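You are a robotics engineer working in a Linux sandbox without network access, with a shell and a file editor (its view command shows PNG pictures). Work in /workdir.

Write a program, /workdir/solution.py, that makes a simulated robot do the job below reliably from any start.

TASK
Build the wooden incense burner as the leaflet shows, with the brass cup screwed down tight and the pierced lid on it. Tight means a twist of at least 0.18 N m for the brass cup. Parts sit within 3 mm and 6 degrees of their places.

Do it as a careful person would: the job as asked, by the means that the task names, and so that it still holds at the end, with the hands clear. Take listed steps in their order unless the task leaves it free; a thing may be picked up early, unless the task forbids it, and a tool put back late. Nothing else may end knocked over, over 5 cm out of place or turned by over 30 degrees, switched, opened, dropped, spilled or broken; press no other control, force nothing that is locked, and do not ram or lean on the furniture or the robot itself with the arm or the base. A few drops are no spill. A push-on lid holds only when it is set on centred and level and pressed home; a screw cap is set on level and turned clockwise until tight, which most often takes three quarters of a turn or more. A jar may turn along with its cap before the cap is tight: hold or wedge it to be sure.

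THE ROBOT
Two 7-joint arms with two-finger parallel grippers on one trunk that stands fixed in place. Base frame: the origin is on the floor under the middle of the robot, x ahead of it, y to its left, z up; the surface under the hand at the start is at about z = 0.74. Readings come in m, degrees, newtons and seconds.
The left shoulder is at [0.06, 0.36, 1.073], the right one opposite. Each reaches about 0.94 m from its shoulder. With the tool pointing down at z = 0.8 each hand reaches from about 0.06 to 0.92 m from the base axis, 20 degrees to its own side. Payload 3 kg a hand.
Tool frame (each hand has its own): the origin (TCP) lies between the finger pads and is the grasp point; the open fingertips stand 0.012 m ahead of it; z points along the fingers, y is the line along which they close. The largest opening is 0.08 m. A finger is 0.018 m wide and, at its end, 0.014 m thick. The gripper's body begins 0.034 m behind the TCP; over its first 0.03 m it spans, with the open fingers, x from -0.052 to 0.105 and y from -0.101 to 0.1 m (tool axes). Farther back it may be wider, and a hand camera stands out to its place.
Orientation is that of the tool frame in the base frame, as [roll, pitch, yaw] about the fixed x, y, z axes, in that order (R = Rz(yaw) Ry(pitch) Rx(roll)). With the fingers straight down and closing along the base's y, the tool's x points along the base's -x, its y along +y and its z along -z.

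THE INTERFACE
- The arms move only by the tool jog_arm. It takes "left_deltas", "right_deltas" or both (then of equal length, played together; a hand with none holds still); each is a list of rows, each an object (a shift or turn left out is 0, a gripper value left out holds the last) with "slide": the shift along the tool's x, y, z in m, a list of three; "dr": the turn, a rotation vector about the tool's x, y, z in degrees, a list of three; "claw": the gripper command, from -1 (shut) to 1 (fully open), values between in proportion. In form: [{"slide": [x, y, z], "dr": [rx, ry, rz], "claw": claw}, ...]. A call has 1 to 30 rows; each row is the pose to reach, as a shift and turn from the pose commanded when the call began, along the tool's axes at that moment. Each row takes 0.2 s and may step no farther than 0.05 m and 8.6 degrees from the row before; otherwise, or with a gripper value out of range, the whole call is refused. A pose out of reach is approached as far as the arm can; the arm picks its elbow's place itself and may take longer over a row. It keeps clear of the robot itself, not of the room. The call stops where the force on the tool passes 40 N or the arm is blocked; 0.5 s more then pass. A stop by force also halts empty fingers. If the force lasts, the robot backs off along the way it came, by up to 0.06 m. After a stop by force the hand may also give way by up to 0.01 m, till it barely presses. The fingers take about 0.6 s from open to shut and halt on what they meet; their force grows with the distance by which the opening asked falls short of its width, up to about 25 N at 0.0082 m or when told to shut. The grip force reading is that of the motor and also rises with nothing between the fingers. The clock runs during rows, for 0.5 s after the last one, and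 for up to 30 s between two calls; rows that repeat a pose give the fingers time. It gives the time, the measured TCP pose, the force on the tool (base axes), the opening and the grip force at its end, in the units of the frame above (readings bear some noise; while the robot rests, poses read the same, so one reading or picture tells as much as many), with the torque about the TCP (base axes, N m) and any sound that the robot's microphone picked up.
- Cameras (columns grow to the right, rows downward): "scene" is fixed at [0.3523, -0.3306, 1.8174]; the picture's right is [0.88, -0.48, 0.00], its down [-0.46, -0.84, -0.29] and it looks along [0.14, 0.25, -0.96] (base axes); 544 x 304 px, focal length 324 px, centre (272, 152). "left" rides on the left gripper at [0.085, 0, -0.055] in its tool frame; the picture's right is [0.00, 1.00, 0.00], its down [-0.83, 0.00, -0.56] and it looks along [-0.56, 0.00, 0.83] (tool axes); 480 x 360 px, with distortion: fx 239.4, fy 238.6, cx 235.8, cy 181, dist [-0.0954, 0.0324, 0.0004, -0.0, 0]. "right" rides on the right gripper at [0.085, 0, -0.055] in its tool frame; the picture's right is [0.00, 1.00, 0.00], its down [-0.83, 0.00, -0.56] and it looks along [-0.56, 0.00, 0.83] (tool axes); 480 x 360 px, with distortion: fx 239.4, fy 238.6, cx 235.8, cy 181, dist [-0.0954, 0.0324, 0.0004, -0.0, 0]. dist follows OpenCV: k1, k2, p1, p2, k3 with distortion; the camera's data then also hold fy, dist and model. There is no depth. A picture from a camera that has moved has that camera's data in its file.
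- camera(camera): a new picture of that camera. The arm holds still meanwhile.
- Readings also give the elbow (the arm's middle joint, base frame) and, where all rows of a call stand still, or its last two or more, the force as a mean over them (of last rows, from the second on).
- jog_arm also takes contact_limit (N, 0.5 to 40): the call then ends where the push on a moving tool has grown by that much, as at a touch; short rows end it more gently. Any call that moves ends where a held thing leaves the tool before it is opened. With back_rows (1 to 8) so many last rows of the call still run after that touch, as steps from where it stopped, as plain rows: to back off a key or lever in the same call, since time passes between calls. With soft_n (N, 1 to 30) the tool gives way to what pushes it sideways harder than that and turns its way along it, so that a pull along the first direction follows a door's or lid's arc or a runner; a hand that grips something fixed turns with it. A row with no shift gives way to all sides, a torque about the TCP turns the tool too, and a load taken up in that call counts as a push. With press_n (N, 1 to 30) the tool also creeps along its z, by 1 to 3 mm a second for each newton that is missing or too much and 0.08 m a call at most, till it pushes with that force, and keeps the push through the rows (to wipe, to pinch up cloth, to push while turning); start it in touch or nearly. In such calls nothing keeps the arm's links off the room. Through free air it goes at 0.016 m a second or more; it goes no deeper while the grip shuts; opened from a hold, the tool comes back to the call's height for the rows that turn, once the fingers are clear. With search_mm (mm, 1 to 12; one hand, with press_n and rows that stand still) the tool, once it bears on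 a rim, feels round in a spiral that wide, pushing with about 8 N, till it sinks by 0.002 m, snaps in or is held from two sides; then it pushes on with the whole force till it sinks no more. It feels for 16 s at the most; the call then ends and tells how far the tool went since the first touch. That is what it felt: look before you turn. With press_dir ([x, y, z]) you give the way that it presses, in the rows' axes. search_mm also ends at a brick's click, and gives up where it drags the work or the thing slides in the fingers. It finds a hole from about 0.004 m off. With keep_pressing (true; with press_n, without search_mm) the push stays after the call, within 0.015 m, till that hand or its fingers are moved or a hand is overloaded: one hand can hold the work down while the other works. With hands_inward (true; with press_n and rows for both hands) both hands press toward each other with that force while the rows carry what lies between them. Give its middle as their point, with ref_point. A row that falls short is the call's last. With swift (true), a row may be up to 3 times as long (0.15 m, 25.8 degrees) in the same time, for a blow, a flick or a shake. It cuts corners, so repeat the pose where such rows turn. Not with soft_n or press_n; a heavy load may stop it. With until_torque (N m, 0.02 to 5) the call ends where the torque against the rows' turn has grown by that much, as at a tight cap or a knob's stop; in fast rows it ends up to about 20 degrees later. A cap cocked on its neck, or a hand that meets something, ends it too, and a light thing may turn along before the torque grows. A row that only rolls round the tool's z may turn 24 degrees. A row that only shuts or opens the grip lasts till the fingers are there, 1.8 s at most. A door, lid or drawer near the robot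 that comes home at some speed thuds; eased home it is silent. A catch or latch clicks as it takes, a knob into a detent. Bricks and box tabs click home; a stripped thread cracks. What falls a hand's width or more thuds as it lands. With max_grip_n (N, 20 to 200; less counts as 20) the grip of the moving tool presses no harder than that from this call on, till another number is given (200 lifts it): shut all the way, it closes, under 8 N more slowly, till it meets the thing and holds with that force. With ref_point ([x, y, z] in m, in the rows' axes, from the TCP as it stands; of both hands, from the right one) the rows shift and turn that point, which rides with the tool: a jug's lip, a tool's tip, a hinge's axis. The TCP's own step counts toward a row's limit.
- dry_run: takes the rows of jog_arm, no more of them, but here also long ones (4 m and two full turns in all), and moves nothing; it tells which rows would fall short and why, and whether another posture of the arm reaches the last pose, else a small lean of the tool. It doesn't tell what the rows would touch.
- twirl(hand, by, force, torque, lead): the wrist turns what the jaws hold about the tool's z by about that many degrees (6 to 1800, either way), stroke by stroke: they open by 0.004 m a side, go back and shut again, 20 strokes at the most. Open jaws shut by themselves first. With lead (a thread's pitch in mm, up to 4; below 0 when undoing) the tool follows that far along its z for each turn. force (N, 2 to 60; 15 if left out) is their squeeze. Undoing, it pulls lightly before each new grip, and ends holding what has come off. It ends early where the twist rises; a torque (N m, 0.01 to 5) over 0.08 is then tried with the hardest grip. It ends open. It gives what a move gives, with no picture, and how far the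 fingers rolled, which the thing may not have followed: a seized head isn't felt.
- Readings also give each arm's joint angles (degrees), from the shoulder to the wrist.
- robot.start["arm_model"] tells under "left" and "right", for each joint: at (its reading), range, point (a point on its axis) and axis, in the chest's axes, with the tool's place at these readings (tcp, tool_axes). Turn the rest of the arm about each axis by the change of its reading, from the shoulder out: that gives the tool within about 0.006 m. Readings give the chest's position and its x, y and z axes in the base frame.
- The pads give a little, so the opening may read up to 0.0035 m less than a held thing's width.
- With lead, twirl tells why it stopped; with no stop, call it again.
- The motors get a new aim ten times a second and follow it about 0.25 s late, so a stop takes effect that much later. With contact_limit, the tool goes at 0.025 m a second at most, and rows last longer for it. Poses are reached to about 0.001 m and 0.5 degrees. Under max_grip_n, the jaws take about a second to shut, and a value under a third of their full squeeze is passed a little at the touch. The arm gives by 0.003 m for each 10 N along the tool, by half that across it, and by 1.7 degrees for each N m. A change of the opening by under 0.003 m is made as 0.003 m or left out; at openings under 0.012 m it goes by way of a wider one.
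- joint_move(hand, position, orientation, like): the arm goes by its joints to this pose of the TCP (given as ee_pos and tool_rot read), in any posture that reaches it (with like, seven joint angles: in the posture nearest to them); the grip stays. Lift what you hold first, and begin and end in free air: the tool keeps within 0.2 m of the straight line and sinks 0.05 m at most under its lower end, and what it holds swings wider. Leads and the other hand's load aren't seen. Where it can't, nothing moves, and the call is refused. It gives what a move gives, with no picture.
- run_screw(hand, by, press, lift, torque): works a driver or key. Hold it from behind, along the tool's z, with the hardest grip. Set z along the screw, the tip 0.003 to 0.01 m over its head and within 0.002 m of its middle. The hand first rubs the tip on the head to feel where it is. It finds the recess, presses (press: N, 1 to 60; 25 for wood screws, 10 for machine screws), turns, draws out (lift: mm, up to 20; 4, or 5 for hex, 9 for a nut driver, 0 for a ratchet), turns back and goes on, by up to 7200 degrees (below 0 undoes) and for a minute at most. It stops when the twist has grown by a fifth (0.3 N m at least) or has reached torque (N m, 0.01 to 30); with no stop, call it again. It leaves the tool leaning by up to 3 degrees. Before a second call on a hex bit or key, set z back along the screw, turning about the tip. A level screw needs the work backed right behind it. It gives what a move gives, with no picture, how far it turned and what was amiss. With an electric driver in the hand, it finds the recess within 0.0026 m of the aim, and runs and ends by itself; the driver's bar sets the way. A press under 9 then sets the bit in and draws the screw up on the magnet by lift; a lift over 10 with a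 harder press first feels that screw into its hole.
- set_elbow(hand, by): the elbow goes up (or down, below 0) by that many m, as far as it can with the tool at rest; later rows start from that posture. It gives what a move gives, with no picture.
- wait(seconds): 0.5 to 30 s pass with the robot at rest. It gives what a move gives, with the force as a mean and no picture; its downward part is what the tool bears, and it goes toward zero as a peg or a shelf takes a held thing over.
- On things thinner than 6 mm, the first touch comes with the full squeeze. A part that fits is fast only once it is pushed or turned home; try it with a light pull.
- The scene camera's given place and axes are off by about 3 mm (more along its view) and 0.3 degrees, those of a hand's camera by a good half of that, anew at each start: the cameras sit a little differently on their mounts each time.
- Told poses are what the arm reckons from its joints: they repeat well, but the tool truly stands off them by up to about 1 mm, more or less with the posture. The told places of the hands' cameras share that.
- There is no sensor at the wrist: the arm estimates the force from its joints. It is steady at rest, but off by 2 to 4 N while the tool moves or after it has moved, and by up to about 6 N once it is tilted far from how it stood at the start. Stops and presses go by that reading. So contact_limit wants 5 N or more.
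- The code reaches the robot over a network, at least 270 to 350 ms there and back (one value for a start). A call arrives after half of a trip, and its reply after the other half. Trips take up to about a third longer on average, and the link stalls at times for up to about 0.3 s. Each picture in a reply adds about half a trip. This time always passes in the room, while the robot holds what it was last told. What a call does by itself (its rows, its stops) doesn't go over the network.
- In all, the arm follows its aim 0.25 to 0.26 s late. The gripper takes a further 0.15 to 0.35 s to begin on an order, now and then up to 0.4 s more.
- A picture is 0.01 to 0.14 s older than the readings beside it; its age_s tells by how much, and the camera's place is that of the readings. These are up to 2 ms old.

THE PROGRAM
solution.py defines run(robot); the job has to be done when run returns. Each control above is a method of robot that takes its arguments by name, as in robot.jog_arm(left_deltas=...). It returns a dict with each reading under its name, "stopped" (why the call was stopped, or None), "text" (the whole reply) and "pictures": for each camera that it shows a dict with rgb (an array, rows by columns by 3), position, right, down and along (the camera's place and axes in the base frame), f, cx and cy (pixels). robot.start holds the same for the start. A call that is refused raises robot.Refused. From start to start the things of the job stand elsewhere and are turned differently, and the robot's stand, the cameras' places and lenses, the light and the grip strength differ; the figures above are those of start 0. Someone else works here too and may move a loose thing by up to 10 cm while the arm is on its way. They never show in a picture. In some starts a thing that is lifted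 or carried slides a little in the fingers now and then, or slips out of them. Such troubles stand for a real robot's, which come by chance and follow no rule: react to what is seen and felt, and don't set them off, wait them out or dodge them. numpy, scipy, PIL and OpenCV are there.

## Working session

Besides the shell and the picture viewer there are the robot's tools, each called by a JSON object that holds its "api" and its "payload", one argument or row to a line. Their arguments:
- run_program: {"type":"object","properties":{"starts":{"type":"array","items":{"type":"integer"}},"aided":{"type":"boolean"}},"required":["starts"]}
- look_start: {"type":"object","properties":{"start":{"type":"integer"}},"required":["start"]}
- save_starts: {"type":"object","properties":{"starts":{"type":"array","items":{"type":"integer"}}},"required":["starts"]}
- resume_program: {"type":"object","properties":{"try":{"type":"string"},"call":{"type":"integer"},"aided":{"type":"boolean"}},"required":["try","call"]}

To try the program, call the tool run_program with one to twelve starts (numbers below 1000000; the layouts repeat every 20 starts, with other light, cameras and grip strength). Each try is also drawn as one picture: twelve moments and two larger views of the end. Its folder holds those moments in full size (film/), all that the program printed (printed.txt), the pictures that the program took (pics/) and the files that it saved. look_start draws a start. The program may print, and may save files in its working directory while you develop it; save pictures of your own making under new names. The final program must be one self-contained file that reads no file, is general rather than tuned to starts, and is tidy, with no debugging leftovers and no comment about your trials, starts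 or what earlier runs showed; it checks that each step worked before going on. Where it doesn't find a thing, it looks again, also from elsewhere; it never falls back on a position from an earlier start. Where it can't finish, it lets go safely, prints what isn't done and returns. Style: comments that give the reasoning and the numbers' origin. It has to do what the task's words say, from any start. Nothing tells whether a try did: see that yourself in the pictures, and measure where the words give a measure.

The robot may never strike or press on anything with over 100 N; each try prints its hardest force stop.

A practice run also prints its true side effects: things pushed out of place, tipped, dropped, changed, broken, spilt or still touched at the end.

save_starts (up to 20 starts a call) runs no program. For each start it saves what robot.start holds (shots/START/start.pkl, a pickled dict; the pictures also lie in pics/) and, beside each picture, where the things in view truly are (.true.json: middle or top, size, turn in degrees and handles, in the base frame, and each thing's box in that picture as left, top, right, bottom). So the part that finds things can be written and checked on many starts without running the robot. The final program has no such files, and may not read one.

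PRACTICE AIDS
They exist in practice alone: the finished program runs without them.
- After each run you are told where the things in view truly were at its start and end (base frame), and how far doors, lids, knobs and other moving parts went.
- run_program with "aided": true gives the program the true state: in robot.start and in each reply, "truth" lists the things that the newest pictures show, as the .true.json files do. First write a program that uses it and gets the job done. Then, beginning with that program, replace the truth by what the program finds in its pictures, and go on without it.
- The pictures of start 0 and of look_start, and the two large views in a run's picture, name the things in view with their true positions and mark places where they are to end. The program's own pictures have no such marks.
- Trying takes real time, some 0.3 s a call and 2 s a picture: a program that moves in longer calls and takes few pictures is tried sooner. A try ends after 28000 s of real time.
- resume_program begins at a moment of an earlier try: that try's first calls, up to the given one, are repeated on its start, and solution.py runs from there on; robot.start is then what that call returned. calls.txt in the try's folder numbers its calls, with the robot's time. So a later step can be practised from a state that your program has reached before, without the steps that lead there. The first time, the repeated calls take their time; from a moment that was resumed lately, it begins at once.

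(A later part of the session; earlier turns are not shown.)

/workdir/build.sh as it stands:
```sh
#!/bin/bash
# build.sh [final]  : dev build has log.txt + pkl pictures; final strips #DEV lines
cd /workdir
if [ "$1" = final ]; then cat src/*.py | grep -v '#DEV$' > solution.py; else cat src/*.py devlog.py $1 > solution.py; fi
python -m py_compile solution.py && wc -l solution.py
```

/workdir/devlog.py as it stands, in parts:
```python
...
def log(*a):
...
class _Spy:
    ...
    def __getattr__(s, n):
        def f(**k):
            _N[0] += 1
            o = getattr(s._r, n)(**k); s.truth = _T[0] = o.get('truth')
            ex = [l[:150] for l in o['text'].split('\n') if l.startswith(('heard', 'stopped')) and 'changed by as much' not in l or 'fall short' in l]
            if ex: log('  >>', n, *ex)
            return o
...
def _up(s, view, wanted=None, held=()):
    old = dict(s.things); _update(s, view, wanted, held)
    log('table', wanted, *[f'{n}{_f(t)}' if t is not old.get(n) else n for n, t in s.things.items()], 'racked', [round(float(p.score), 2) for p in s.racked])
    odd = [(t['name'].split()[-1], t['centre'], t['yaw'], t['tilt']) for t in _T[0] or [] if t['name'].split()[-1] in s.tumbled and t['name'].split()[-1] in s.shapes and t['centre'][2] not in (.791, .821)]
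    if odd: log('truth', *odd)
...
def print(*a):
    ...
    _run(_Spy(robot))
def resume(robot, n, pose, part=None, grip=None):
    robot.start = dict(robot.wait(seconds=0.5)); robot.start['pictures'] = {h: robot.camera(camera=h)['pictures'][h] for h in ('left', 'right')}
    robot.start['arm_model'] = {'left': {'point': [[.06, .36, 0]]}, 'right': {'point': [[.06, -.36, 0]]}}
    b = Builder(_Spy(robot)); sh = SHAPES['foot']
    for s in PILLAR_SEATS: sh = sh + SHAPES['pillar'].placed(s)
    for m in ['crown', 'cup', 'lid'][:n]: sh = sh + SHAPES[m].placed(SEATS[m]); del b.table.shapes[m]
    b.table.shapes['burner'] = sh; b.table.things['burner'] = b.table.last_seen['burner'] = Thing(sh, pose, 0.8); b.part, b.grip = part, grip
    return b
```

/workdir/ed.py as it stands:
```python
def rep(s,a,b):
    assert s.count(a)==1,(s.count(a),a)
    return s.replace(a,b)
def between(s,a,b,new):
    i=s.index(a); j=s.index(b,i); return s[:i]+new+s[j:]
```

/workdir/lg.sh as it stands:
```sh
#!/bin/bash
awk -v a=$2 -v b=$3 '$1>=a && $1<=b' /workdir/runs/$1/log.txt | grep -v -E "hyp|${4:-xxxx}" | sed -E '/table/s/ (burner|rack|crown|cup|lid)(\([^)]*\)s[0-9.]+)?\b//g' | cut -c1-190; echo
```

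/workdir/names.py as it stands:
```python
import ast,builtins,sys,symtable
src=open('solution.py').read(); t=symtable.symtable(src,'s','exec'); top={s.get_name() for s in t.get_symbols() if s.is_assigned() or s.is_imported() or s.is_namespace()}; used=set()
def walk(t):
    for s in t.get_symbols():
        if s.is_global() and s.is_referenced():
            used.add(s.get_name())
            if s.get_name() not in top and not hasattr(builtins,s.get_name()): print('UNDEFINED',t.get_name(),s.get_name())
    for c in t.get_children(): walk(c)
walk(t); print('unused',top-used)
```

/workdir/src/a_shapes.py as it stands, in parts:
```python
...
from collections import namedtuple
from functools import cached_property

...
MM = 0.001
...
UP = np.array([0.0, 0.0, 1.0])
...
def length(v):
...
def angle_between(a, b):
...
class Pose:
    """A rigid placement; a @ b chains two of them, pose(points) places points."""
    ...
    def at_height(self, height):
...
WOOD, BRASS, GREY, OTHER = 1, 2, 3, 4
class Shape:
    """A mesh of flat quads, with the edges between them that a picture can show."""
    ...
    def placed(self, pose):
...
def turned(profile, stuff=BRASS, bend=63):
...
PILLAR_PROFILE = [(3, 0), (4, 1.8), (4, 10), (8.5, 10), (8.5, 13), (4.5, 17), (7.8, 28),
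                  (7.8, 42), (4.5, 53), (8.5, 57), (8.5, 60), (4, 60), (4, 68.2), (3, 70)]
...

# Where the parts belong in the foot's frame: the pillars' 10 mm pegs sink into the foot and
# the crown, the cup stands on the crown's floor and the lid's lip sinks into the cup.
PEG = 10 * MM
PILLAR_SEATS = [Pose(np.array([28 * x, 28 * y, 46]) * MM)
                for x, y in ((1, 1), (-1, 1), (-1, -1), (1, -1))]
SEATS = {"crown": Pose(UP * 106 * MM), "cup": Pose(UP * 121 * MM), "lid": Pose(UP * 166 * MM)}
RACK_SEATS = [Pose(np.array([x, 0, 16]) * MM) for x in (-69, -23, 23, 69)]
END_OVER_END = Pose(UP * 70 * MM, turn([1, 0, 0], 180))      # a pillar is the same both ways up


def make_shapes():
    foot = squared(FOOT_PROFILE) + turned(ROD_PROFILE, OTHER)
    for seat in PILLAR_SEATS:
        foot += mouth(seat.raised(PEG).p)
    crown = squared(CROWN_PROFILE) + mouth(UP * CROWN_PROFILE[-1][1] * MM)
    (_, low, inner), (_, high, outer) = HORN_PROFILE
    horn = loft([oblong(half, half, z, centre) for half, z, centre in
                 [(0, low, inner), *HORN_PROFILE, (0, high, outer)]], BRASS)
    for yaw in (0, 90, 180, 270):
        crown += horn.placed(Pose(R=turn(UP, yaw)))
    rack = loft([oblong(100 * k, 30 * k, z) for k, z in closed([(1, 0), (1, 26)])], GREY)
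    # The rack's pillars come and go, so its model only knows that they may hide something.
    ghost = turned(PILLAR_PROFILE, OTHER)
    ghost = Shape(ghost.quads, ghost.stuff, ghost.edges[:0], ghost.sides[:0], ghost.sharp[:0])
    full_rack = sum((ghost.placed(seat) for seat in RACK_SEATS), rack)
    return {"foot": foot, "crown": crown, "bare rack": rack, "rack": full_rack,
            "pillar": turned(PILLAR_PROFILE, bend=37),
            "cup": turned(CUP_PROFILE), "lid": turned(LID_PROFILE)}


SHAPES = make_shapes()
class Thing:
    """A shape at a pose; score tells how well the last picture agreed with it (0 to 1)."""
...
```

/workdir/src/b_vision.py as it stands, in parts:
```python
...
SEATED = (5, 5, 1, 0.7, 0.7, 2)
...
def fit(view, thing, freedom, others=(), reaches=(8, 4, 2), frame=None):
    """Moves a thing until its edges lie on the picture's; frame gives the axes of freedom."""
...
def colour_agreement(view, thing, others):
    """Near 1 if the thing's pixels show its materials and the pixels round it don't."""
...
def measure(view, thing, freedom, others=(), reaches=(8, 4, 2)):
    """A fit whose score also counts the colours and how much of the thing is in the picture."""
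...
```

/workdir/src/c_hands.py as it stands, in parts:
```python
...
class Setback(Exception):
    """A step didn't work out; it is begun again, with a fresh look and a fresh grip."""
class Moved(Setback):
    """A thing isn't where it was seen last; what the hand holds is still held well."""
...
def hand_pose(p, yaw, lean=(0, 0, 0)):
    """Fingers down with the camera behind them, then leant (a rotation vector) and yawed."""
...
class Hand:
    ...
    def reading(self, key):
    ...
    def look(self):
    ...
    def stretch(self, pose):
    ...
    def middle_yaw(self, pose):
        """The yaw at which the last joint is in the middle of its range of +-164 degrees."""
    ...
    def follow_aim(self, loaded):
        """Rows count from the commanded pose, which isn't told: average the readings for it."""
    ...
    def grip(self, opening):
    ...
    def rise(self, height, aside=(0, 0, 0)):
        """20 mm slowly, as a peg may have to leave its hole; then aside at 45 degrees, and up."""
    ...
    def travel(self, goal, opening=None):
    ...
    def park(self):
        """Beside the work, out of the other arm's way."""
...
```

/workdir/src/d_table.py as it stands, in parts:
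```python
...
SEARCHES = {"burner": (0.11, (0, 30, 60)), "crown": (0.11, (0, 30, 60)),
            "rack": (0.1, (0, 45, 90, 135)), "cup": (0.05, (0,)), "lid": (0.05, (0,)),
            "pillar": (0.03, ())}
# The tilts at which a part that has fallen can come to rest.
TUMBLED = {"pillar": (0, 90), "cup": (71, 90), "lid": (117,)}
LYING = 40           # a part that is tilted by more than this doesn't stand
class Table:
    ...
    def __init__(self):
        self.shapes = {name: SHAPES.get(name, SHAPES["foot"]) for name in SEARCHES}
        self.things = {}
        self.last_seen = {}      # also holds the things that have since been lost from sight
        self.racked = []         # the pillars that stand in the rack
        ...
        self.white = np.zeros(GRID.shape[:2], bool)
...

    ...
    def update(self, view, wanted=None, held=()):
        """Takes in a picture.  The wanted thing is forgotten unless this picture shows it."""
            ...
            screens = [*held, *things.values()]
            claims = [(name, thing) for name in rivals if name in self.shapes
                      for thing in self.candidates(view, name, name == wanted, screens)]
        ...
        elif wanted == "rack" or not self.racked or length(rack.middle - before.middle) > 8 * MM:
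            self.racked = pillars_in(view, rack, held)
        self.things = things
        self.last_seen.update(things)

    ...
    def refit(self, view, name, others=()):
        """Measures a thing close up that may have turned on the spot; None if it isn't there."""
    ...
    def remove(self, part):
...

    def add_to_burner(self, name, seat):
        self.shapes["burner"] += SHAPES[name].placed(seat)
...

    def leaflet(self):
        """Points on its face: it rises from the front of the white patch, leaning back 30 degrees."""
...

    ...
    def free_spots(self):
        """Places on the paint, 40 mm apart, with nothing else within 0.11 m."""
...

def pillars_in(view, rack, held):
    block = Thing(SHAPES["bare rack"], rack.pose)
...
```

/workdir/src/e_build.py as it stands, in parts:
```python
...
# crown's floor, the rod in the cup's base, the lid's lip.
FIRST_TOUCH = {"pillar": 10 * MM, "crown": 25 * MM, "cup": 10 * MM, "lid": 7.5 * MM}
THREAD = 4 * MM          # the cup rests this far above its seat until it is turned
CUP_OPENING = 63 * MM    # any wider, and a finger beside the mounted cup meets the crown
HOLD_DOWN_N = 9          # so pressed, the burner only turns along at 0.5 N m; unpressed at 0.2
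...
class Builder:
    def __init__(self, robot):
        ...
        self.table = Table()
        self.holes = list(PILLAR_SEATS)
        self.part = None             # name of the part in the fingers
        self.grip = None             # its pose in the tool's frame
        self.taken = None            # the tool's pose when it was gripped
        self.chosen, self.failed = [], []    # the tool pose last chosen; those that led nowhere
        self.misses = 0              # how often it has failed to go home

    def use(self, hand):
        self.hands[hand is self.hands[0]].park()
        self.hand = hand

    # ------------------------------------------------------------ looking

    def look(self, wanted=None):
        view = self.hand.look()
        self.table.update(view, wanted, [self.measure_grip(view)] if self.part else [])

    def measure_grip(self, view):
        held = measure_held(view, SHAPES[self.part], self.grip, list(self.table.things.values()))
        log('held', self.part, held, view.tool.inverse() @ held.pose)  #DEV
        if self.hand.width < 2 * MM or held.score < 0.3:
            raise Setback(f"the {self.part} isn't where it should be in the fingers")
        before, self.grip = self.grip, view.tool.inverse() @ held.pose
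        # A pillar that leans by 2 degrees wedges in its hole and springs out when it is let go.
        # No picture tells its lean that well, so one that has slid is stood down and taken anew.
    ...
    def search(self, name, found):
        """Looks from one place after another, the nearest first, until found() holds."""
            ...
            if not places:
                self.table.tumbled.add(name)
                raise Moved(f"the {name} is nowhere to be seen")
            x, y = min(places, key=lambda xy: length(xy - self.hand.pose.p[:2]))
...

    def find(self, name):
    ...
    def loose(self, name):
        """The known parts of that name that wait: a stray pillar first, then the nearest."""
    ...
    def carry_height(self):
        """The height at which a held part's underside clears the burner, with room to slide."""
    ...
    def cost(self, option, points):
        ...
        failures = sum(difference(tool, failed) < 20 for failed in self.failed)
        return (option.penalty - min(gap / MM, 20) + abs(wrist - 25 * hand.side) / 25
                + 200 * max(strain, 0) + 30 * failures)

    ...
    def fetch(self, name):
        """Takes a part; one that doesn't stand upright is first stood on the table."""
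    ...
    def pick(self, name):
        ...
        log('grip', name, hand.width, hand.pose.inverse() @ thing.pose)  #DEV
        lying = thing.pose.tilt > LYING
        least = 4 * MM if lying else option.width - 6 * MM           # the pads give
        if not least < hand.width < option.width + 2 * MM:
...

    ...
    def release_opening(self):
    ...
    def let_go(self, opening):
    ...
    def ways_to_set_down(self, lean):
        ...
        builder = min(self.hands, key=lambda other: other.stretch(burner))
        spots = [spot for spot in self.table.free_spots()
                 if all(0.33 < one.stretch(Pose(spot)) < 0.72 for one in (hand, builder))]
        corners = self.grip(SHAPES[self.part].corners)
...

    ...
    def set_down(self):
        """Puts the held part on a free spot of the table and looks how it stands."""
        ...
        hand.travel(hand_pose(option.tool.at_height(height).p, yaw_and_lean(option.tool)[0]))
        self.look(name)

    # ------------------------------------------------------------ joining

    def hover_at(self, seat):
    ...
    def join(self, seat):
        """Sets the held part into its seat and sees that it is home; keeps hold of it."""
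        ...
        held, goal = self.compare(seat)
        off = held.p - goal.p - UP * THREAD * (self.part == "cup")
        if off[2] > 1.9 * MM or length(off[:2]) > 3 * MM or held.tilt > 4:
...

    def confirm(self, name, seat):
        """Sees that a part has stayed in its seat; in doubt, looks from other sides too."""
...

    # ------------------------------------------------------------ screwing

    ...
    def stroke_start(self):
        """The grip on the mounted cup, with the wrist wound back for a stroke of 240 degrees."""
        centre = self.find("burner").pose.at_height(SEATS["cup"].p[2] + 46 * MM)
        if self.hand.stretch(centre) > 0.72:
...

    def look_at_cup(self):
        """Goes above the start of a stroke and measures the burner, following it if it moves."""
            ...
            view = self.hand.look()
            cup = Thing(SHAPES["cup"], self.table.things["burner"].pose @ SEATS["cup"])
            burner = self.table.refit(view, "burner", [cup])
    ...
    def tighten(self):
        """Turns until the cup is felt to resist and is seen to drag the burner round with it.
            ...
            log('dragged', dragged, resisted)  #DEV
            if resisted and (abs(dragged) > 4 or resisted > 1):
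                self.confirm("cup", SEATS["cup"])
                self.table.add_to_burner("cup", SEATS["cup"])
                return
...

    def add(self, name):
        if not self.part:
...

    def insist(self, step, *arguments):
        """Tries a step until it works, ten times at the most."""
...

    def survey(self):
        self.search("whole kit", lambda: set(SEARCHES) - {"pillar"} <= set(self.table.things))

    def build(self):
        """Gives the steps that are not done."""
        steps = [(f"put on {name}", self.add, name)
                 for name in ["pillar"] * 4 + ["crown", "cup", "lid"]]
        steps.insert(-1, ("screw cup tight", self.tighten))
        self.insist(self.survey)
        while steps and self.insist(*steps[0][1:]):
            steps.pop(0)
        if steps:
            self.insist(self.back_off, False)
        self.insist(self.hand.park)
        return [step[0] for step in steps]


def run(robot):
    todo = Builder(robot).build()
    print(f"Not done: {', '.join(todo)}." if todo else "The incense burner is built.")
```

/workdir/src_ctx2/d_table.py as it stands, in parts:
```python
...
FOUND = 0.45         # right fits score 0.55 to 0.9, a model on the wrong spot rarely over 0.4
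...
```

```bash
cd /workdir && cp -r src src_ctx4 && cat > e1.py <<'EOF'
from ed import *
# ---- shapes
f='src/a_shapes.py'; s=open(f).read()
s=between(s,'# Where the parts belong','RACK_SEATS =','''# Where the parts belong in the foot's frame: the pillars' 10 mm pegs sink into the foot and
# the crown, the cup rests on the rod's thread until it is screwed down onto the crown's floor,
# and the lid's lip sinks into the cup.
PEG = 10 * MM
PILLAR_SEATS = [Pose(np.array([28 * x, 28 * y, 46]) * MM)
                for x, y in ((1, 1), (-1, 1), (-1, -1), (1, -1))]
SEATS = {"crown": Pose(UP * 106 * MM), "cup": Pose(UP * 125 * MM), "lid": Pose(UP * 166 * MM)}
SCREWED_DOWN = Pose(UP * 121 * MM)
''')
s=between(s,"    # The rack's pillars come and go",'            "pillar": turned','''    # Where pillars come and go, the model only knows that they may hide something.
    ghost = turned(PILLAR_PROFILE, OTHER)
    ghost = Shape(ghost.quads, ghost.stuff, ghost.edges[:0], ghost.sides[:0], ghost.sharp[:0])
    return {"foot": foot, "uncounted foot": sum(map(ghost.placed, PILLAR_SEATS), foot),
            "bare rack": rack, "rack": sum(map(ghost.placed, RACK_SEATS), rack),
''')
s=rep(s,'            "pillar": turned(PILLAR_PROFILE, bend=37),\n','            "pillar": turned(PILLAR_PROFILE, bend=37), "crown": crown,\n')
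open(f,'w').write(s)
# ---- hands
f='src/c_hands.py'; s=open(f).read()
s=s.rstrip('\n')+'''

    def unwind(self):
        """Leant grips can leave the upper arm swung far round, where it is near its stops."""
        first, _, third, *_ = self.reading("joint angles")
        if max(abs(first), abs(third)) > 100:
            self.park()
            with suppress(self.robot.Refused):       # then it has to do as it is
                self.reply = self.robot.joint_move(
                    hand=self.name, position=self.reading("ee_pos"),
                    orientation=self.reading("tool_rot"),
                    like=self.robot.start[f"{self.name}_joint angles"])
                self.follow_aim(True)


'''
open(f,'w').write(s)
f='src/a_shapes.py'; s=open(f).read()
s=rep(s,'from functools','from contextlib import suppress\nfrom functools'); open(f,'w').write(s)
# ---- table
f='src/d_table.py'; s=open(f).read()
s=rep(s,'TUMBLED = {"pillar": (0, 90), ','TUMBLED = {"pillar": (0, 90), "crown": (75,), ')
s=rep(s,'''        self.things = {}
        self.last_seen''','''        self.sought = set(SEARCHES)
        self.things = {}
        self.last_seen''')
s=rep(s,'for name in rivals if name in self.shapes','for name in rivals if name in self.sought')
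s=rep(s,'''            self.racked = pillars_in(view, rack, held)
''','''            pillars = pillars_in(view, Thing(SHAPES["bare rack"], rack.pose), RACK_SEATS, held)
            self.racked = [pillar for pillar in pillars if pillar.score > FOUND]
''')
s=between(s,'    def add_to_burner','    def leaflet','''    def model_burner(self, shape):
        self.shapes["burner"] = self.last_seen["burner"].shape = shape

    def add_to_burner(self, name, seat):
        self.model_burner(self.shapes["burner"] + SHAPES[name].placed(seat))

''')
s=s[:s.index('def pillars_in')]+'''def pillars_in(view, base, seats, held=()):
    """A pillar fitted to each seat; where there is none, its score stays under 0.1."""
    places = [Thing(SHAPES["pillar"], base.pose @ seat) for seat in seats]
    return [measure(view, place, SEATED, [base, *held, *(p for p in places if p is not place)])
            for place in places]


'''
open(f,'w').write(s)
# ---- build
f='src/e_build.py'; s=open(f).read()
s=rep(s,'"cup": 10 * MM, "lid": 7.5 * MM}','"cup": 6 * MM, "lid": 7.5 * MM}')
s=rep(s,'THREAD = 4 * MM          # the cup rests this far above its seat until it is turned\n','')
s=between(s,'        self.holes = list','    # ------------------------------------------------------------ looking','''        self.holes = list(PILLAR_SEATS)
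        self.later = ["crown", "cup", "screwing", "lid"]     # the leaflet's steps after the pillars
        self.counted = True          # whether it is certain which holes are empty
        self.part = None             # name of the part in the fingers
        self.grip = None             # its pose in the tool's frame
        self.taken = None            # the tool's pose when it was gripped
        self.misses = 0              # how often it has failed to go home
        self.chosen, self.failed = [], []    # the tool pose last chosen; those that led nowhere

    def use(self, hand):
        self.hands[hand is self.hands[0]].park()
        self.hand = hand

    def hand_for(self, pose):
        if self.hand.stretch(pose) > 0.72:
            self.use(min(self.hands, key=lambda hand: hand.stretch(pose)))
        return self.hand

    def lose(self, name):
        """A part isn't where it should be: it may have fallen, even onto the pillars."""
        self.table.tumbled.add(name)
        self.counted = False

''')
s=rep(s,'''                self.table.tumbled.add(name)
                raise Moved(f"the {name} is nowhere''','''                self.lose(name)
                raise Setback(f"the {name} is nowhere''')
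s=rep(s,'''        return (option.penalty - min(gap / MM, 20) + abs(wrist - 25 * hand.side) / 25
                + 200 * max(strain, 0) + 30 * failures)''','''        # A far turn of the wrist takes the whole arm round with it, the more the hand leans.
        wound = abs(wrist - 25 * hand.side) / 25 * max(1, angle_between(tool.axis, -UP) / 8 - 2)
        return option.penalty - min(gap / MM, 20) + wound + 200 * max(strain, 0) + 30 * failures''')
s=rep(s,'''        lying = thing.pose.tilt > LYING
''','''        lying = thing.pose.tilt > LYING and name != "crown"
''')
s=rep(s,'''        spots = [spot for spot in self.table.free_spots()
                 if all(0.33 < one.stretch(Pose(spot)) < 0.72 for one in (hand, builder))]''','''        spots = [spot for spot in self.table.free_spots() if spot[0] > 0.35
                 and all(0.36 < one.stretch(Pose(spot)) < 0.72 for one in (hand, builder))]''')
s=rep(s,'off = held.p - goal.p - UP * THREAD * (self.part == "cup")','off = held.p - goal.p')
s=between(s,'    def confirm(self','    # ------------------------------------------------------------ screwing','''    # ------------------------------------------------------------ checking

    def inspect(self, sides, extra=None):
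        """Pictures of the burner, each with its fit; extra is a shape that may stand on it.

        A side is a turn of the wrist, or None for a picture from where the hand is.
        """
        for side in sides:
            pose = self.find("burner").pose
            if side is not None:
                hand = self.hand_for(pose)
                tool = hand_pose(pose.p, hand.middle_yaw(pose) + side * hand.side)
                hand.travel(tool.at_height(self.carry_height() + 0.07) @ Pose([0.04, 0, 0]), 0.08)
            view = self.hand.look()
            burner = self.table.refit(view, "burner", [Thing(extra, pose)] if extra else [])
            if burner:
                yield view, burner
            else:
                self.table.update(view, "burner")

    def sits(self, name, seat, sides=(None, 50, -10, 20)):
        """Whether a part is seen in its seat; in doubt, the hand looks from other sides too."""
        for view, burner in self.inspect(sides, SHAPES[name].placed(seat)):
            goal = burner.pose @ seat
            part = fit(view, Thing(SHAPES[name], goal), SEATED, [burner])
            log('sits', name, burner, part, 'off', ((part.pose.p - goal.p) @ view.tool.R / MM).round(1), round(colour_agreement(view, part, [burner]), 2))  #DEV
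            if part.score > 0.4 and length(part.pose.p - goal.p) < 2.5 * MM:
                return True
        return False

    def confirm(self, name, seat):
        if not self.sits(name, seat):
            self.lose(name)
            raise Setback(f"the {name} didn't stay in its seat")

    def count_pillars(self):
        """Sees which holes are empty: whatever falls on a pillar can knock it out."""
        self.table.model_burner(SHAPES["uncounted foot"])
        scores = []
        for view, foot in self.inspect((20, -20, 60)):
            pillars = pillars_in(view, Thing(SHAPES["foot"], foot.pose), PILLAR_SEATS)
            scores.append([pillar.score for pillar in pillars])
            log('count', foot, np.round(scores[-1], 2))  #DEV
            holes = [seat for seat, best in zip(PILLAR_SEATS, np.max(scores, 0)) if best < 0.25]
            if holes == self.holes:
                break
        if not scores:
            raise Moved("the burner isn't where it was")
        self.holes, self.counted = holes, True
        filled = [SHAPES["pillar"].placed(seat) for seat in PILLAR_SEATS if seat not in holes]
        self.table.model_burner(sum(filled, SHAPES["foot"]))

''')
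s=between(s,'        centre = self.find("burner").pose.at_height','    def look_at_cup','''        centre = self.find("burner").pose.at_height(SCREWED_DOWN.p[2] + 46 * MM)
        return hand_pose(centre.p, self.hand_for(centre).middle_yaw(centre) + 122)

''')
s=rep(s,'self.table.things["burner"].pose @ SEATS["cup"])','self.table.things["burner"].pose @ SCREWED_DOWN)')
s=rep(s,'''abs(dragged) > 4 or resisted > 1):
                self.confirm("cup", SEATS["cup"])
                self.table.add_to_burner("cup", SEATS["cup"])''','''abs(dragged) > 3 or resisted > 1):
                self.confirm("cup", SCREWED_DOWN)
                self.table.add_to_burner("cup", SCREWED_DOWN)''')
s=between(s,'    def add(self, name):','    def insist(','''    def put_on(self, name):
        """Fetches a part, joins it to the burner and lets go; gives its seat."""
        if not self.part:
            self.fetch(name)
        # The far holes first, so that no pillar stands between the camera and the next.
        pose = self.table.last_seen["burner"].pose
        seat = SEATS.get(name) or max(self.holes, key=lambda hole: self.hand.stretch(pose @ hole))
        self.join(seat)
        self.let_go(min(self.release_opening(), CUP_OPENING))
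        self.confirm(name, seat)
        return seat

    def add_pillar(self):
        seat = self.put_on("pillar")
        self.table.add_to_burner("pillar", seat)
        self.holes.remove(seat)
        self.counted = bool(self.holes)              # count them once more before the crown

    def add(self, name):
        # A part that got lost right over the burner may have dropped into its seat.
        missing = name in self.table.tumbled and not (self.part or self.loose(name))
        if not (missing and self.sits(name, SEATS[name], (20,))):
            self.put_on(name)
        if name != "cup":
            self.table.add_to_burner(name, SEATS[name])

    def todo(self):
        return ["pillar"] * len(self.holes) + self.later

    def advance(self):
        """Does the next step."""
        if not self.counted and "crown" in self.later:
            self.count_pillars()
        self.table.sought = {"burner", "rack", *self.todo()}
        if self.holes:
            self.add_pillar()
        elif self.later[0] == "screwing":
            self.tighten()
            self.later.pop(0)
        else:
            self.add(self.later[0])
            self.later.pop(0)

    def back_off(self, keep_hold):
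        """After a setback: up and clear of everything, and what is held goes on the table."""
        hand = self.hand
        if self.part:
            hand.grip(0)
            if hand.width < 2 * MM:
                self.lose(self.part)
                self.part = None
        if not self.part:
            hand.grip(self.release_opening())
        hand.rise(self.carry_height() + 60 * MM)
        if not self.part:
            self.look()
            hand.unwind()
        elif not keep_hold:
            self.set_down()

''')
s=rep(s,'''        self.look(name)

    # ------------------------------------------------------------ joining''','''        self.look(name)
        hand.unwind()

    # ------------------------------------------------------------ joining''')
s=s[:s.index('    def survey(self)')]+'''    def survey(self):
        self.search("whole kit", lambda: set(SEARCHES) - {"pillar"} <= set(self.table.things))

    def build(self):
        """Gives the steps that are not done."""
        going = self.insist(self.survey)
        for _ in range(16):                          # eight steps, and pillars that are knocked out
            if going and self.todo():
                going = self.insist(self.advance)
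        if not going:
            self.insist(self.back_off, False)
        self.insist(self.hand.park)
        return self.todo()


def run(robot):
    todo = Builder(robot).build()
    print(f"Not done: {', '.join(todo)}." if todo else "The incense burner is built.")
'''
open(f,'w').write(s)
s=open('devlog.py').read(); s=s.replace("in s.shapes and","in s.sought and"); s=s[:s.index('def resume(')]
s=rep(s,"            if ex: log","            if n == 'joint_move': log('UNWIND', o[k['hand'] + '_joint angles'])\n            if ex: log")
open('devlog.py','w').write(s)
EOF
python e1.py && ./build.sh && python names.py
```

```text
1655 solution.py
unused set()
```

```bash
cd /workdir && cat > e1.py <<'EOF'
from ed import *
f='src/e_build.py'; s=open(f).read()
s=rep(s,'        going = self.insist(self.survey)\n','        going = self.insist(self.survey) or "burner" in self.table.last_seen\n')
s=rep(s,'''                break
        if not scores:''','''                break
            self.table.tumbled.add("pillar")
        if not scores:''')
open(f,'w').write(s)
EOF
python e1.py && ./build.sh && python names.py
```

```text
1656 solution.py
unused set()
```

{"api": "run_program", "payload": {
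  "starts": [100,101,102,103,104,105,106,107,108,109]
}}

```text
start 100: the program ran to its end; ended at 596 s after 366 calls; force stops 0; side effects: none; picture: runs/035_start100/film.png
truly, at the start (base frame, m): burner foot middle [0.532, -0.096, 0.806], turned 93.0 degrees; brass pillar middle [0.559, 0.22, 0.791], turned -124.0 degrees; brass pillar middle [0.533, 0.182, 0.791], turned -124.0 degrees; brass pillar middle [0.508, 0.144, 0.791], turned -124.0 degrees; brass pillar middle [0.482, 0.106, 0.791], turned -124.0 degrees; burner crown middle [0.663, -0.283, 0.77], turned -142.0 degrees; pierced lid middle [0.436, -0.282, 0.766], turned -97.0 degrees; brass cup middle [0.577, -0.483, 0.766], turned 106.0 degrees; pillar rack middle [0.52, 0.163, 0.753], turned -124.0 degrees; leaflet middle [0.872, 0.051, 0.873], turned -85.0 degrees
truly, at the end (base frame, m): burner foot middle [0.533, -0.094, 0.806], turned 88.0 degrees; brass pillar middle [0.505, -0.065, 0.821], turned -124.0 degrees; brass pillar middle [0.504, -0.12, 0.821], turned -169.0 degrees; brass pillar middle [0.56, -0.122, 0.821], turned -124.0 degrees; brass pillar middle [0.562, -0.066, 0.821], turned 146.0 degrees; burner crown middle [0.533, -0.093, 0.876], turned 178.0 degrees; pierced lid middle [0.532, -0.094, 0.932], turned -118.0 degrees; brass cup middle [0.533, -0.094, 0.887], turned 141.0 degrees
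332 Setback: the lid didn't go home.
366 The incense burner is built.

start 101: the program ran to its end; ended at 585 s after 360 calls; force stops 0; side effects: none; picture: runs/035_start101/film.png
truly, at the start (base frame, m): burner foot middle [0.652, 0.058, 0.806], turned 19.0 degrees; brass pillar middle [0.536, 0.351, 0.791], turned -80.0 degrees; brass pillar middle [0.544, 0.306, 0.791], turned -80.0 degrees; brass pillar middle [0.552, 0.261, 0.791], turned -80.0 degrees; brass pillar middle [0.56, 0.215, 0.791], turned -80.0 degrees; burner crown middle [0.593, -0.21, 0.77], turned -70.0 degrees; pierced lid middle [0.636, -0.336, 0.766], turned -69.0 degrees; brass cup middle [0.637, -0.423, 0.766], turned -58.0 degrees; pillar rack middle [0.548, 0.283, 0.753], turned -80.0 degrees; leaflet middle [0.859, 0.093, 0.873], turned -94.0 degrees
truly, at the end (base frame, m): burner foot middle [0.654, 0.057, 0.806], turned -12.0 degrees; burner crown middle [0.654, 0.057, 0.876], turned -12.0 degrees; pierced lid middle [0.654, 0.058, 0.932], turned -22.0 degrees; brass cup middle [0.654, 0.057, 0.887], turned -104.0 degrees; pillar rack middle [0.548, 0.283, 0.753], turned -80.0 degrees
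360 The incense burner is built.

start 102: the program ran to its end; ended at 546 s after 338 calls; force stops 0; side effects: none; picture: runs/035_start102/film.png
truly, at the start (base frame, m): burner foot middle [0.642, 0.001, 0.806], turned 160.0 degrees; brass pillar middle [0.639, 0.329, 0.791], turned -99.0 degrees; brass pillar middle [0.632, 0.284, 0.791], turned -99.0 degrees; brass pillar middle [0.625, 0.238, 0.791], turned -99.0 degrees; brass pillar middle [0.617, 0.193, 0.791], turned -99.0 degrees; burner crown middle [0.388, -0.008, 0.77], turned 9.0 degrees; pierced lid middle [0.628, -0.382, 0.766], turned -83.0 degrees; brass cup middle [0.64, -0.239, 0.766], turned -143.0 degrees; pillar rack middle [0.628, 0.261, 0.753], turned -99.0 degrees; leaflet middle [0.874, -0.094, 0.873], turned -90.0 degrees
truly, at the end (base frame, m): burner foot middle [0.643, 0.01, 0.806], turned 148.0 degrees; brass pillar middle [0.634, 0.048, 0.821], turned -106.0 degrees; brass pillar middle [0.605, 0.001, 0.821], turned -58.0 degrees; brass pillar middle [0.653, -0.029, 0.821], turned -113.0 degrees; burner crown middle [0.643, 0.01, 0.876], turned 58.0 degrees; pierced lid middle [0.643, 0.009, 0.932], turned -75.0 degrees; brass cup middle [0.643, 0.01, 0.887], turned -175.0 degrees; pillar rack middle [0.628, 0.261, 0.753], turned -99.0 degrees
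338 The incense burner is built.

start 103: the program ran to its end; ended at 648 s after 391 calls; force stops 0; side effects: none; picture: runs/035_start103/film.png
truly, at the start (base frame, m): burner foot middle [0.53, -0.019, 0.806], turned 80.0 degrees; brass pillar middle [0.677, 0.256, 0.791], turned -97.0 degrees; brass pillar middle [0.671, 0.21, 0.791], turned -97.0 degrees; brass pillar middle [0.665, 0.165, 0.791], turned -97.0 degrees; brass pillar middle [0.659, 0.119, 0.791], turned -97.0 degrees; burner crown middle [0.596, -0.21, 0.77], turned 45.0 degrees; pierced lid middle [0.74, -0.434, 0.766], turned -55.0 degrees; brass cup middle [0.599, -0.346, 0.766], turned -167.0 degrees; pillar rack middle [0.668, 0.187, 0.753], turned -97.0 degrees
truly, at the end (base frame, m): burner foot middle [0.529, -0.016, 0.806], turned 75.0 degrees; brass pillar middle [0.549, -0.05, 0.821], turned -98.0 degrees; brass pillar middle [0.51, 0.018, 0.821], turned -93.0 degrees; brass pillar middle [0.495, -0.036, 0.821], turned 178.0 degrees; brass pillar middle [0.564, 0.004, 0.821], turned -89.0 degrees; burner crown middle [0.529, -0.016, 0.876], turned 75.0 degrees; pierced lid middle [0.529, -0.016, 0.932], turned -27.0 degrees; brass cup middle [0.529, -0.016, 0.887], turned -164.0 degrees
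18 Setback: the part slipped out of the fingers.
391 The incense burner is built.

start 104: the program ran to its end; ended at 556 s after 339 calls; force stops 0; side effects: none; picture: runs/035_start104/film.png
truly, at the start (base frame, m): burner foot middle [0.627, 0.072, 0.806], turned 21.0 degrees; brass pillar middle [0.531, 0.34, 0.791], turned -82.0 degrees; brass pillar middle [0.538, 0.294, 0.791], turned -82.0 degrees; brass pillar middle [0.545, 0.249, 0.791], turned -82.0 degrees; brass pillar middle [0.552, 0.203, 0.791], turned -82.0 degrees; burner crown middle [0.649, -0.152, 0.77], turned 97.0 degrees; pierced lid middle [0.402, -0.091, 0.766], turned 109.0 degrees; brass cup middle [0.654, -0.32, 0.766], turned -40.0 degrees; pillar rack middle [0.542, 0.271, 0.753], turned -82.0 degrees; leaflet middle [0.899, 0.028, 0.873], turned -87.0 degrees
truly, at the end (base frame, m): burner foot middle [0.628, 0.074, 0.806], turned 17.0 degrees; burner crown middle [0.628, 0.074, 0.876], turned 107.0 degrees; pierced lid middle [0.629, 0.074, 0.932], turned 123.0 degrees; brass cup middle [0.628, 0.074, 0.887], turned -46.0 degrees; pillar rack middle [0.542, 0.271, 0.753], turned -82.0 degrees
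313 Setback: the lid isn't where it was.
339 The incense burner is built.

start 105: the program ran to its end; ended at 597 s after 365 calls; force stops 0; side effects: none; picture: runs/035_start105/film.png
truly, at the start (base frame, m): burner foot middle [0.52, 0.033, 0.806], turned 152.0 degrees; brass pillar middle [0.66, 0.332, 0.791], turned -94.0 degrees; brass pillar middle [0.656, 0.286, 0.791], turned -94.0 degrees; brass pillar middle [0.653, 0.24, 0.791], turned -94.0 degrees; brass pillar middle [0.65, 0.194, 0.791], turned -94.0 degrees; burner crown middle [0.636, -0.223, 0.77], turned 86.0 degrees; pierced lid middle [0.66, -0.098, 0.766], turned 96.0 degrees; brass cup middle [0.649, 0.042, 0.766], turned 94.0 degrees; pillar rack middle [0.655, 0.263, 0.753], turned -94.0 degrees; leaflet middle [0.837, 0.129, 0.873], turned -97.0 degrees
truly, at the end (base frame, m): burner foot middle [0.52, 0.031, 0.806], turned 134.0 degrees; brass pillar middle [0.481, 0.032, 0.821], turned -78.0 degrees; brass pillar middle [0.52, -0.008, 0.821], turned -123.0 degrees; burner crown middle [0.521, 0.032, 0.876], turned 134.0 degrees; pierced lid middle [0.521, 0.032, 0.932], turned 130.0 degrees; brass cup middle [0.52, 0.031, 0.887], turned 151.0 degrees; pillar rack middle [0.655, 0.263, 0.753], turned -94.0 degrees
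113 Setback: the crown isn't where it was.
365 The incense burner is built.

start 106: the program ran to its end; ended at 579 s after 370 calls; force stops 0; side effects: none; picture: runs/035_start106/film.png
truly, at the start (base frame, m): burner foot middle [0.489, 0.129, 0.806], turned 159.0 degrees; brass pillar middle [0.643, 0.403, 0.791], turned -91.0 degrees; brass pillar middle [0.642, 0.357, 0.791], turned -91.0 degrees; brass pillar middle [0.641, 0.311, 0.791], turned -91.0 degrees; brass pillar middle [0.64, 0.265, 0.791], turned -91.0 degrees; burner crown middle [0.578, -0.109, 0.77], turned 136.0 degrees; pierced lid middle [0.434, -0.281, 0.766], turned 33.0 degrees; brass cup middle [0.753, -0.148, 0.766], turned -170.0 degrees; pillar rack middle [0.642, 0.334, 0.753], turned -91.0 degrees
truly, at the end (base frame, m): burner foot middle [0.489, 0.134, 0.806], turned 128.0 degrees; brass pillar middle [0.493, 0.173, 0.821], turned -123.0 degrees; brass pillar middle [0.449, 0.139, 0.821], turned -84.0 degrees; brass pillar middle [0.528, 0.13, 0.821], turned -80.0 degrees; brass pillar middle [0.484, 0.095, 0.821], turned -130.0 degrees; burner crown middle [0.488, 0.134, 0.876], turned 128.0 degrees; pierced lid middle [0.489, 0.134, 0.932], turned 47.0 degrees; brass cup middle [0.489, 0.134, 0.887], turned 129.0 degrees; pillar rack middle [0.642, 0.334, 0.753], turned -91.0 degrees
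123 Setback: the right hand didn't get through (stopped in row 6 (right hand): the force on the tool changed by as much as was asked; the commanded pose now lies on the row's line, as far along as the tool got).
370 The incense burner is built.

start 107: the program ran to its end; ended at 491 s after 311 calls; force stops 0; side effects: none; picture: runs/035_start107/film.png
truly, at the start (base frame, m): burner foot middle [0.531, 0.045, 0.806], turned 3.0 degrees; brass pillar middle [0.685, 0.344, 0.791], turned -98.0 degrees; brass pillar middle [0.679, 0.299, 0.791], turned -98.0 degrees; brass pillar middle [0.673, 0.253, 0.791], turned -98.0 degrees; brass pillar middle [0.667, 0.208, 0.791], turned -98.0 degrees; burner crown middle [0.573, -0.17, 0.77], turned 145.0 degrees; pierced lid middle [0.792, -0.332, 0.766], turned 12.0 degrees; brass cup middle [0.708, -0.193, 0.766], turned 121.0 degrees; pillar rack middle [0.676, 0.276, 0.753], turned -98.0 degrees; leaflet middle [0.899, -0.041, 0.873], turned -91.0 degrees
truly, at the end (base frame, m): burner foot middle [0.531, 0.045, 0.806], turned 3.0 degrees; brass pillar middle [0.505, 0.015, 0.821], turned -165.0 degrees; brass pillar middle [0.558, 0.074, 0.821], turned -119.0 degrees; brass pillar middle [0.697, 0.265, 0.774], turned -84.0 degrees; brass pillar middle [0.56, 0.018, 0.821], turned -119.0 degrees; burner crown middle [0.573, -0.17, 0.77], turned 145.0 degrees; pierced lid middle [0.792, -0.332, 0.766], turned 12.0 degrees; brass cup middle [0.708, -0.193, 0.766], turned 121.0 degrees; pillar rack middle [0.676, 0.276, 0.753], turned -98.0 degrees
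45 Setback: the part slipped out of the fingers.
63 Setback: the pillar isn't where it was.
75 Setback: the pillar isn't where it was.
117 Setback: the pillar isn't where it was.
156 Setback: the pillar isn't where it was.
178 Setback: the pillar isn't where it was.
186 Setback: the pillar isn't where it was.
214 Setback: the pillar isn't where it was.
236 Setback: the pillar isn't where it was.
252 Setback: the pillar isn't where it was.
268 Setback: the pillar isn't where it was.
280 Setback: the pillar isn't where it was.
292 Setback: the pillar isn't where it was.
305 Setback: the pillar isn't where it was.
311 Not done: pillar, crown, cup, screwing, lid.

start 108: the program ran to its end; ended at 576 s after 362 calls; force stops 0; side effects: none; picture: runs/035_start108/film.png
truly, at the start (base frame, m): burner foot middle [0.675, -0.105, 0.806], turned 79.0 degrees; brass pillar middle [0.649, 0.15, 0.791], turned -125.0 degrees; brass pillar middle [0.622, 0.112, 0.791], turned -125.0 degrees; brass pillar middle [0.596, 0.074, 0.791], turned -125.0 degrees; brass pillar middle [0.57, 0.036, 0.791], turned -125.0 degrees; burner crown middle [0.434, -0.174, 0.77], turned 124.0 degrees; pierced lid middle [0.557, -0.491, 0.766], turned -58.0 degrees; brass cup middle [0.706, -0.266, 0.766], turned -131.0 degrees; pillar rack middle [0.609, 0.093, 0.753], turned -125.0 degrees; leaflet middle [0.874, -0.063, 0.873], turned -85.0 degrees
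truly, at the end (base frame, m): burner foot middle [0.675, -0.102, 0.806], turned 75.0 degrees; brass pillar middle [0.641, -0.121, 0.821], turned 178.0 degrees; brass pillar middle [0.655, -0.068, 0.821], turned 133.0 degrees; brass pillar middle [0.695, -0.136, 0.821], turned -28.0 degrees; brass pillar middle [0.71, -0.081, 0.821], turned 179.0 degrees; burner crown middle [0.675, -0.101, 0.876], turned 75.0 degrees; pierced lid middle [0.676, -0.101, 0.932], turned -20.0 degrees; brass cup middle [0.675, -0.102, 0.887], turned -165.0 degrees
170 Setback: the burner isn't where it was.
362 The incense burner is built.

start 109: the program ran to its end; ended at 569 s after 344 calls; force stops 0; side effects: none; picture: runs/035_start109/film.png
truly, at the start (base frame, m): burner foot middle [0.383, -0.058, 0.806], turned -105.0 degrees; brass pillar middle [0.553, 0.338, 0.791], turned -82.0 degrees; brass pillar middle [0.559, 0.292, 0.791], turned -82.0 degrees; brass pillar middle [0.566, 0.247, 0.791], turned -82.0 degrees; brass pillar middle [0.572, 0.201, 0.791], turned -82.0 degrees; burner crown middle [0.607, -0.112, 0.77], turned -75.0 degrees; pierced lid middle [0.616, -0.365, 0.766], turned 155.0 degrees; brass cup middle [0.524, -0.257, 0.766], turned -77.0 degrees; pillar rack middle [0.562, 0.269, 0.753], turned -82.0 degrees; leaflet middle [0.811, -0.033, 0.873], turned -85.0 degrees; clay pot middle [0.89, -0.52, 0.786], turned -90.0 degrees
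truly, at the end (base frame, m): burner foot middle [0.384, -0.052, 0.806], turned -110.0 degrees; brass pillar middle [0.367, -0.016, 0.821], turned -142.0 degrees; brass pillar middle [0.348, -0.068, 0.821], turned 173.0 degrees; brass pillar middle [0.419, -0.035, 0.821], turned -97.0 degrees; brass pillar middle [0.401, -0.087, 0.821], turned -146.0 degrees; burner crown middle [0.384, -0.052, 0.876], turned -19.0 degrees; pierced lid middle [0.384, -0.052, 0.932], turned 171.0 degrees; brass cup middle [0.384, -0.052, 0.887], turned -100.0 degrees; pillar rack middle [0.562, 0.269, 0.753], turned -82.0 degrees
129 Setback: the cup isn't where it was.
344 The incense burner is built.
```

```bash
cd /workdir && ./lg.sh 035_start107 40 78; ./lg.sh 035_start100 318 345; ./lg.sh 035_start106 114 134; cat dev.py; cat t17.py
```

```text
41 close pillar (673.8 253.0 756.2 y82.1 t0.0)s0.70
44 grip pillar 0.0159 (0.2 -0.4 55.6 y-124.9 t0.2)
45   >> jog_arm stopped in row 9 (left hand): the held thing left the tool; the commanded pose is now the measured one
45 PRINT Setback: the part slipped out of the fingers.
49 table None pillar(678.9 257.2 748.9 y5.6 t90.0)s0.71 racked [0.83, 0.84]
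52 count (531.7 44.4 740.0 y2.6 t0.1)s0.92 [0.   0.02 0.   0.83]
53   >> dry_run left hand would fall short: row 5, 6, 7 (row 5: the arm is stretched; short by 0.04 m and 11.0 degrees; no clear posture reaches the last pose from he
54 choose left 60.1 59 (734.6 262.7 756.0 y5.6 t25.0) 5
56 table pillar pillar(734.7 269.5 748.8 y-174.9 t90.0)s0.58 racked [0.83, 0.84]
57   >> dry_run left hand would fall short: row 2, 3, 4 (row 2: the arm is stretched; short by 0.006 m and 10.0 degrees; no clear posture reaches the last pose from h
58 choose left 57.4 58 (720.7 268.3 756.0 y5.1 t25.0) 4
60 table pillar pillar(737.0 267.9 748.9 y-176.8 t90.0)s0.66 racked [0.83, 0.84]
63 close pillar (737.1 268.9 764.5 y-175.8 t101.4)s0.41
63 PRINT Setback: the pillar isn't where it was.
66 table None pillar racked [0.83, 0.84]
67   >> dry_run left hand would fall short: row 2, 3, 4 (row 2: the arm is stretched; short by 0.021 m and 13.0 degrees; no clear posture reaches the last pose from h
68   >> dry_run left hand would fall short: row 9, 10, 11 (row 9: joint 7 at its end (1 is at the shoulder); short by 0.001 m and 45.0 degrees; another posture of the
69   >> dry_run left hand would fall short: row 2, 3, 4 (row 2: the arm is stretched; short by 0.021 m and 13.0 degrees; no clear posture reaches the last pose from h
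70 choose left 88.0 56 (723.0 267.1 756.0 y3.2 t25.0) 4
72 table pillar pillar(666.9 263.5 749.0 y3.9 t90.0)s0.68 racked [0.83, 0.84]
75 close pillar (668.6 263.4 751.2 y4.5 t78.8)s0.40
75 PRINT Setback: the pillar isn't where it was.
78 table None pillar racked [0.83, 0.84]

319 close lid (436.8 -281.3 739.8 y-2.5 t0.0)s0.91
322 grip lid 0.0139 (-0.3 -0.6 43.4 y30.1 t0.1)
324 choose right -19.4 -9 (531.9 -93.0 949.8 y65.6 t0.2) 6
326 held lid (532.8 -93.4 938.9 y65.5 t0.1)s0.80 (0.6 0.1 42.9 y0.0 t0.1)
326 table racked []
328 held lid (533.4 -93.3 917.9 y65.4 t0.1)s0.83 (0.8 0.0 42.7 y0.0 t0.1)
328 compare (532.6 -93.2 740.0 y88.3 t0.1)s0.77 off [  0.   -1.  -11.9]
330 held lid (532.7 -92.5 918.7 y65.8 t0.2)s0.81 (0.5 0.4 42.3 y0.0 t0.1)
330 compare (532.8 -92.9 740.1 y88.3 t0.1)s0.77 off [ -0.2   0.2 -12.6]
331 push [-2.2, -0.8, -0.9] stopped in row 7 (right hand): the force on the tool changed by as much as was asked; the commanded pose now lies on the row's line, as far along as the tool got
332 held lid (532.9 -92.8 911.5 y65.8 t0.3)s0.76 (0.1 -0.1 42.8 y0.0 t0.1)
332 compare (532.8 -93.1 740.0 y88.3 t0.1)s0.80 off [ 0.   0.  -5.5]
332 PRINT Setback: the lid didn't go home.
335 choose right -15.7 -35 (350.0 -20.0 782.8 y60.0 t0.1) 198
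338 down (350.3 -19.4 783.1 y59.9 t0.1) [-0.5, -0.6, -0.6] stopped in row 16 (right hand): the force on the tool changed by as much as was asked; the commanded pose now lies on the row's lin
343 table racked []
344 choose right -19.9 -23 (349.9 -19.2 783.9 y71.4 t0.0) 49

116 count (488.1 129.6 740.6 y-20.5 t0.1)s0.82 [0.63 0.75 0.76 0.71]
119 choose right -8.8 -29 (545.3 -78.7 770.8 y46.2 t21.5) 6
121 table racked []
123 PRINT Setback: the right hand didn't get through (stopped in row 6 (right hand): the force on the tool changed by as much as was asked; the commanded pose now lies on the row's line, as 
126 table None racked []
127 choose right -11.1 -25 (558.3 -149.2 772.9 y42.9 t21.5) 6
129 table racked []
132 close crown (527.4 -115.7 740.5 y43.1 t0.0)s0.75

import glob,pickle,json,os,time,sys
exec(''.join(open(f).read() for f in sorted(glob.glob('/workdir/src/*.py'))))
from geo import tile
log=lambda *a:None
def toolpose(l,h): return Pose(l[h+'_ee_pos'],Rotation.from_euler('xyz',l[h+'_tool_rot'],degrees=True).as_matrix())
def load(f,cal=True,me=None):
    d=pickle.load(open(f,'rb')); h=d.get('cam') or ('right' if '003_' in f or 'side' in f else 'left')
    a=(d['pic'],toolpose(d['last'],h),d['last'][h+'_grip_width'])
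    if me is None: me=mount_error(View(*a)) if cal else np.zeros(3)
    v=View(*a,me); v.me=me; v.h=h; v.truth=d['truth']; return v
def loadstart(s,h,cal=True):
    d=pickle.load(open(f'shots/{s}/start.pkl','rb'))
    if h=='scene': v=View(d['pictures'][h])
    else:
        a=(d['pictures'][h],toolpose(d,h),d[h+'_grip_width'])
        me=mount_error(View(*a)) if cal else np.zeros(3)
        v=View(*a,me); v.me=me
    v.truth=json.load(open(f'shots/{s}/pics/000_{h}.true.json'))['things']; return v
def truthings(truth):
    o=[]
    for t in truth:
        n=t['name'].split()[-1]
        if n in SHAPES and t['tilt']<5:
            th=Thing(SHAPES['bare rack' if n=='rack' else n],Pose(np.array(t['centre'])-UP*t['size'][2]/2,turn(UP,t['yaw']))); th.name=n
            if abs(th.pose.height)<0.0012: th.pose=th.pose.at_height(0)
            o.append(th)
    return o
def draw(v,things,s=2,crop=None,txt=''):
    im=(255*(v.rgb[:,:,::-1]/255)**0.7).astype(np.uint8); im=cv2.resize(im,None,fx=s,fy=s,interpolation=cv2.INTER_CUBIC)
    for i,t in enumerate(things):
        p,n=v.outline(t,[o for o in things if o is not t],2.0)
        for u in v.project(p): cv2.circle(im,tuple(int(x) for x in ((u+.5)*s-.5).round()),0 if s<3 else 1,[(255,255,0),(255,0,255),(0,255,255)][i%3],-1)
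    cs,_=cv2.findContours(cv2.resize(1-v.free,None,fx=s,fy=s),0,1); cv2.drawContours(im,cs,-1,(0,0,255),1)
    if crop:
        c=(v.project(things[0].middle)*s).astype(int); c=np.clip(c,crop,np.array(im.shape[1::-1])-crop); im=im[c[1]-crop:c[1]+crop,c[0]-crop:c[0]+crop]
    im=np.ascontiguousarray(im[::-1,::-1] if v.tool is not None else im); cv2.putText(im,txt,(4,14),0,0.45,(255,255,255))
    return im
np.set_printoptions(precision=2,suppress=True,linewidth=160)
from t10 import *
# replay table looks with everything tumbled: list differences to the log and any loose pillar
for d in sys.argv[1:]:
    F=lambda n:glob.glob(f'{d}/{int(n):03d}?.pkl')[0]
    T=Table(); T.tumbled={'pillar','cup','lid'}; held=None; out=[]; ts=[]
    for l in open(d+'/log.txt'):
        m=re.match(r'(\d+) held (\w+) (\([^)]*\))',l)
        if m: held=(m.group(1),Thing(SHAPES[m.group(2)],P(m.group(3))))
        m=re.match(r'(\d+) grip (\w+)',l)
        if m: T.things.pop(m.group(2),None)
        m=re.match(r'(\d+) sits (\w+) (\([^)]*\))s\S+ (\([^)]*\))s(\S+)',l)
        if m and float(m.group(5))>.4:
            n=m.group(2); b=T.things['burner'].pose
            T.add_to_burner(n,SEATS.get(n) or min(PILLAR_SEATS,key=lambda s:length((b@s).p-P(m.group(4)).p)))
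        m=re.match(r'(\d+) table (\w+)',l)
        if m:
            v=ld(F(m.group(1))); T.things.pop('pillar',None); t=time.time()
            T.update(v,m.group(2),[held[1]] if held and held[0]==m.group(1) else []); ts.append(time.time()-t)
            for n,p in re.findall(r'(\w+)(\([^)]*\))',l):
                if n not in T.things: out.append(f'{m.group(1)}:no {n}')
                elif length(T.things[n].pose.p-P(p).p)>.006: out.append(f'{m.group(1)}:{n} off t{T.things[n].pose.tilt:.0f}')
            if 'pillar' in T.things: p=T.things['pillar']; out.append(f'{m.group(1)}:pillar{p.middle[:2].round(2)} t{p.pose.tilt:.0f} s{p.score:.2f} d{length(p.middle-v.pose.p):.2f}')
    print(d[9:],len(ts),'%.1fs'%np.mean(ts),out)
```

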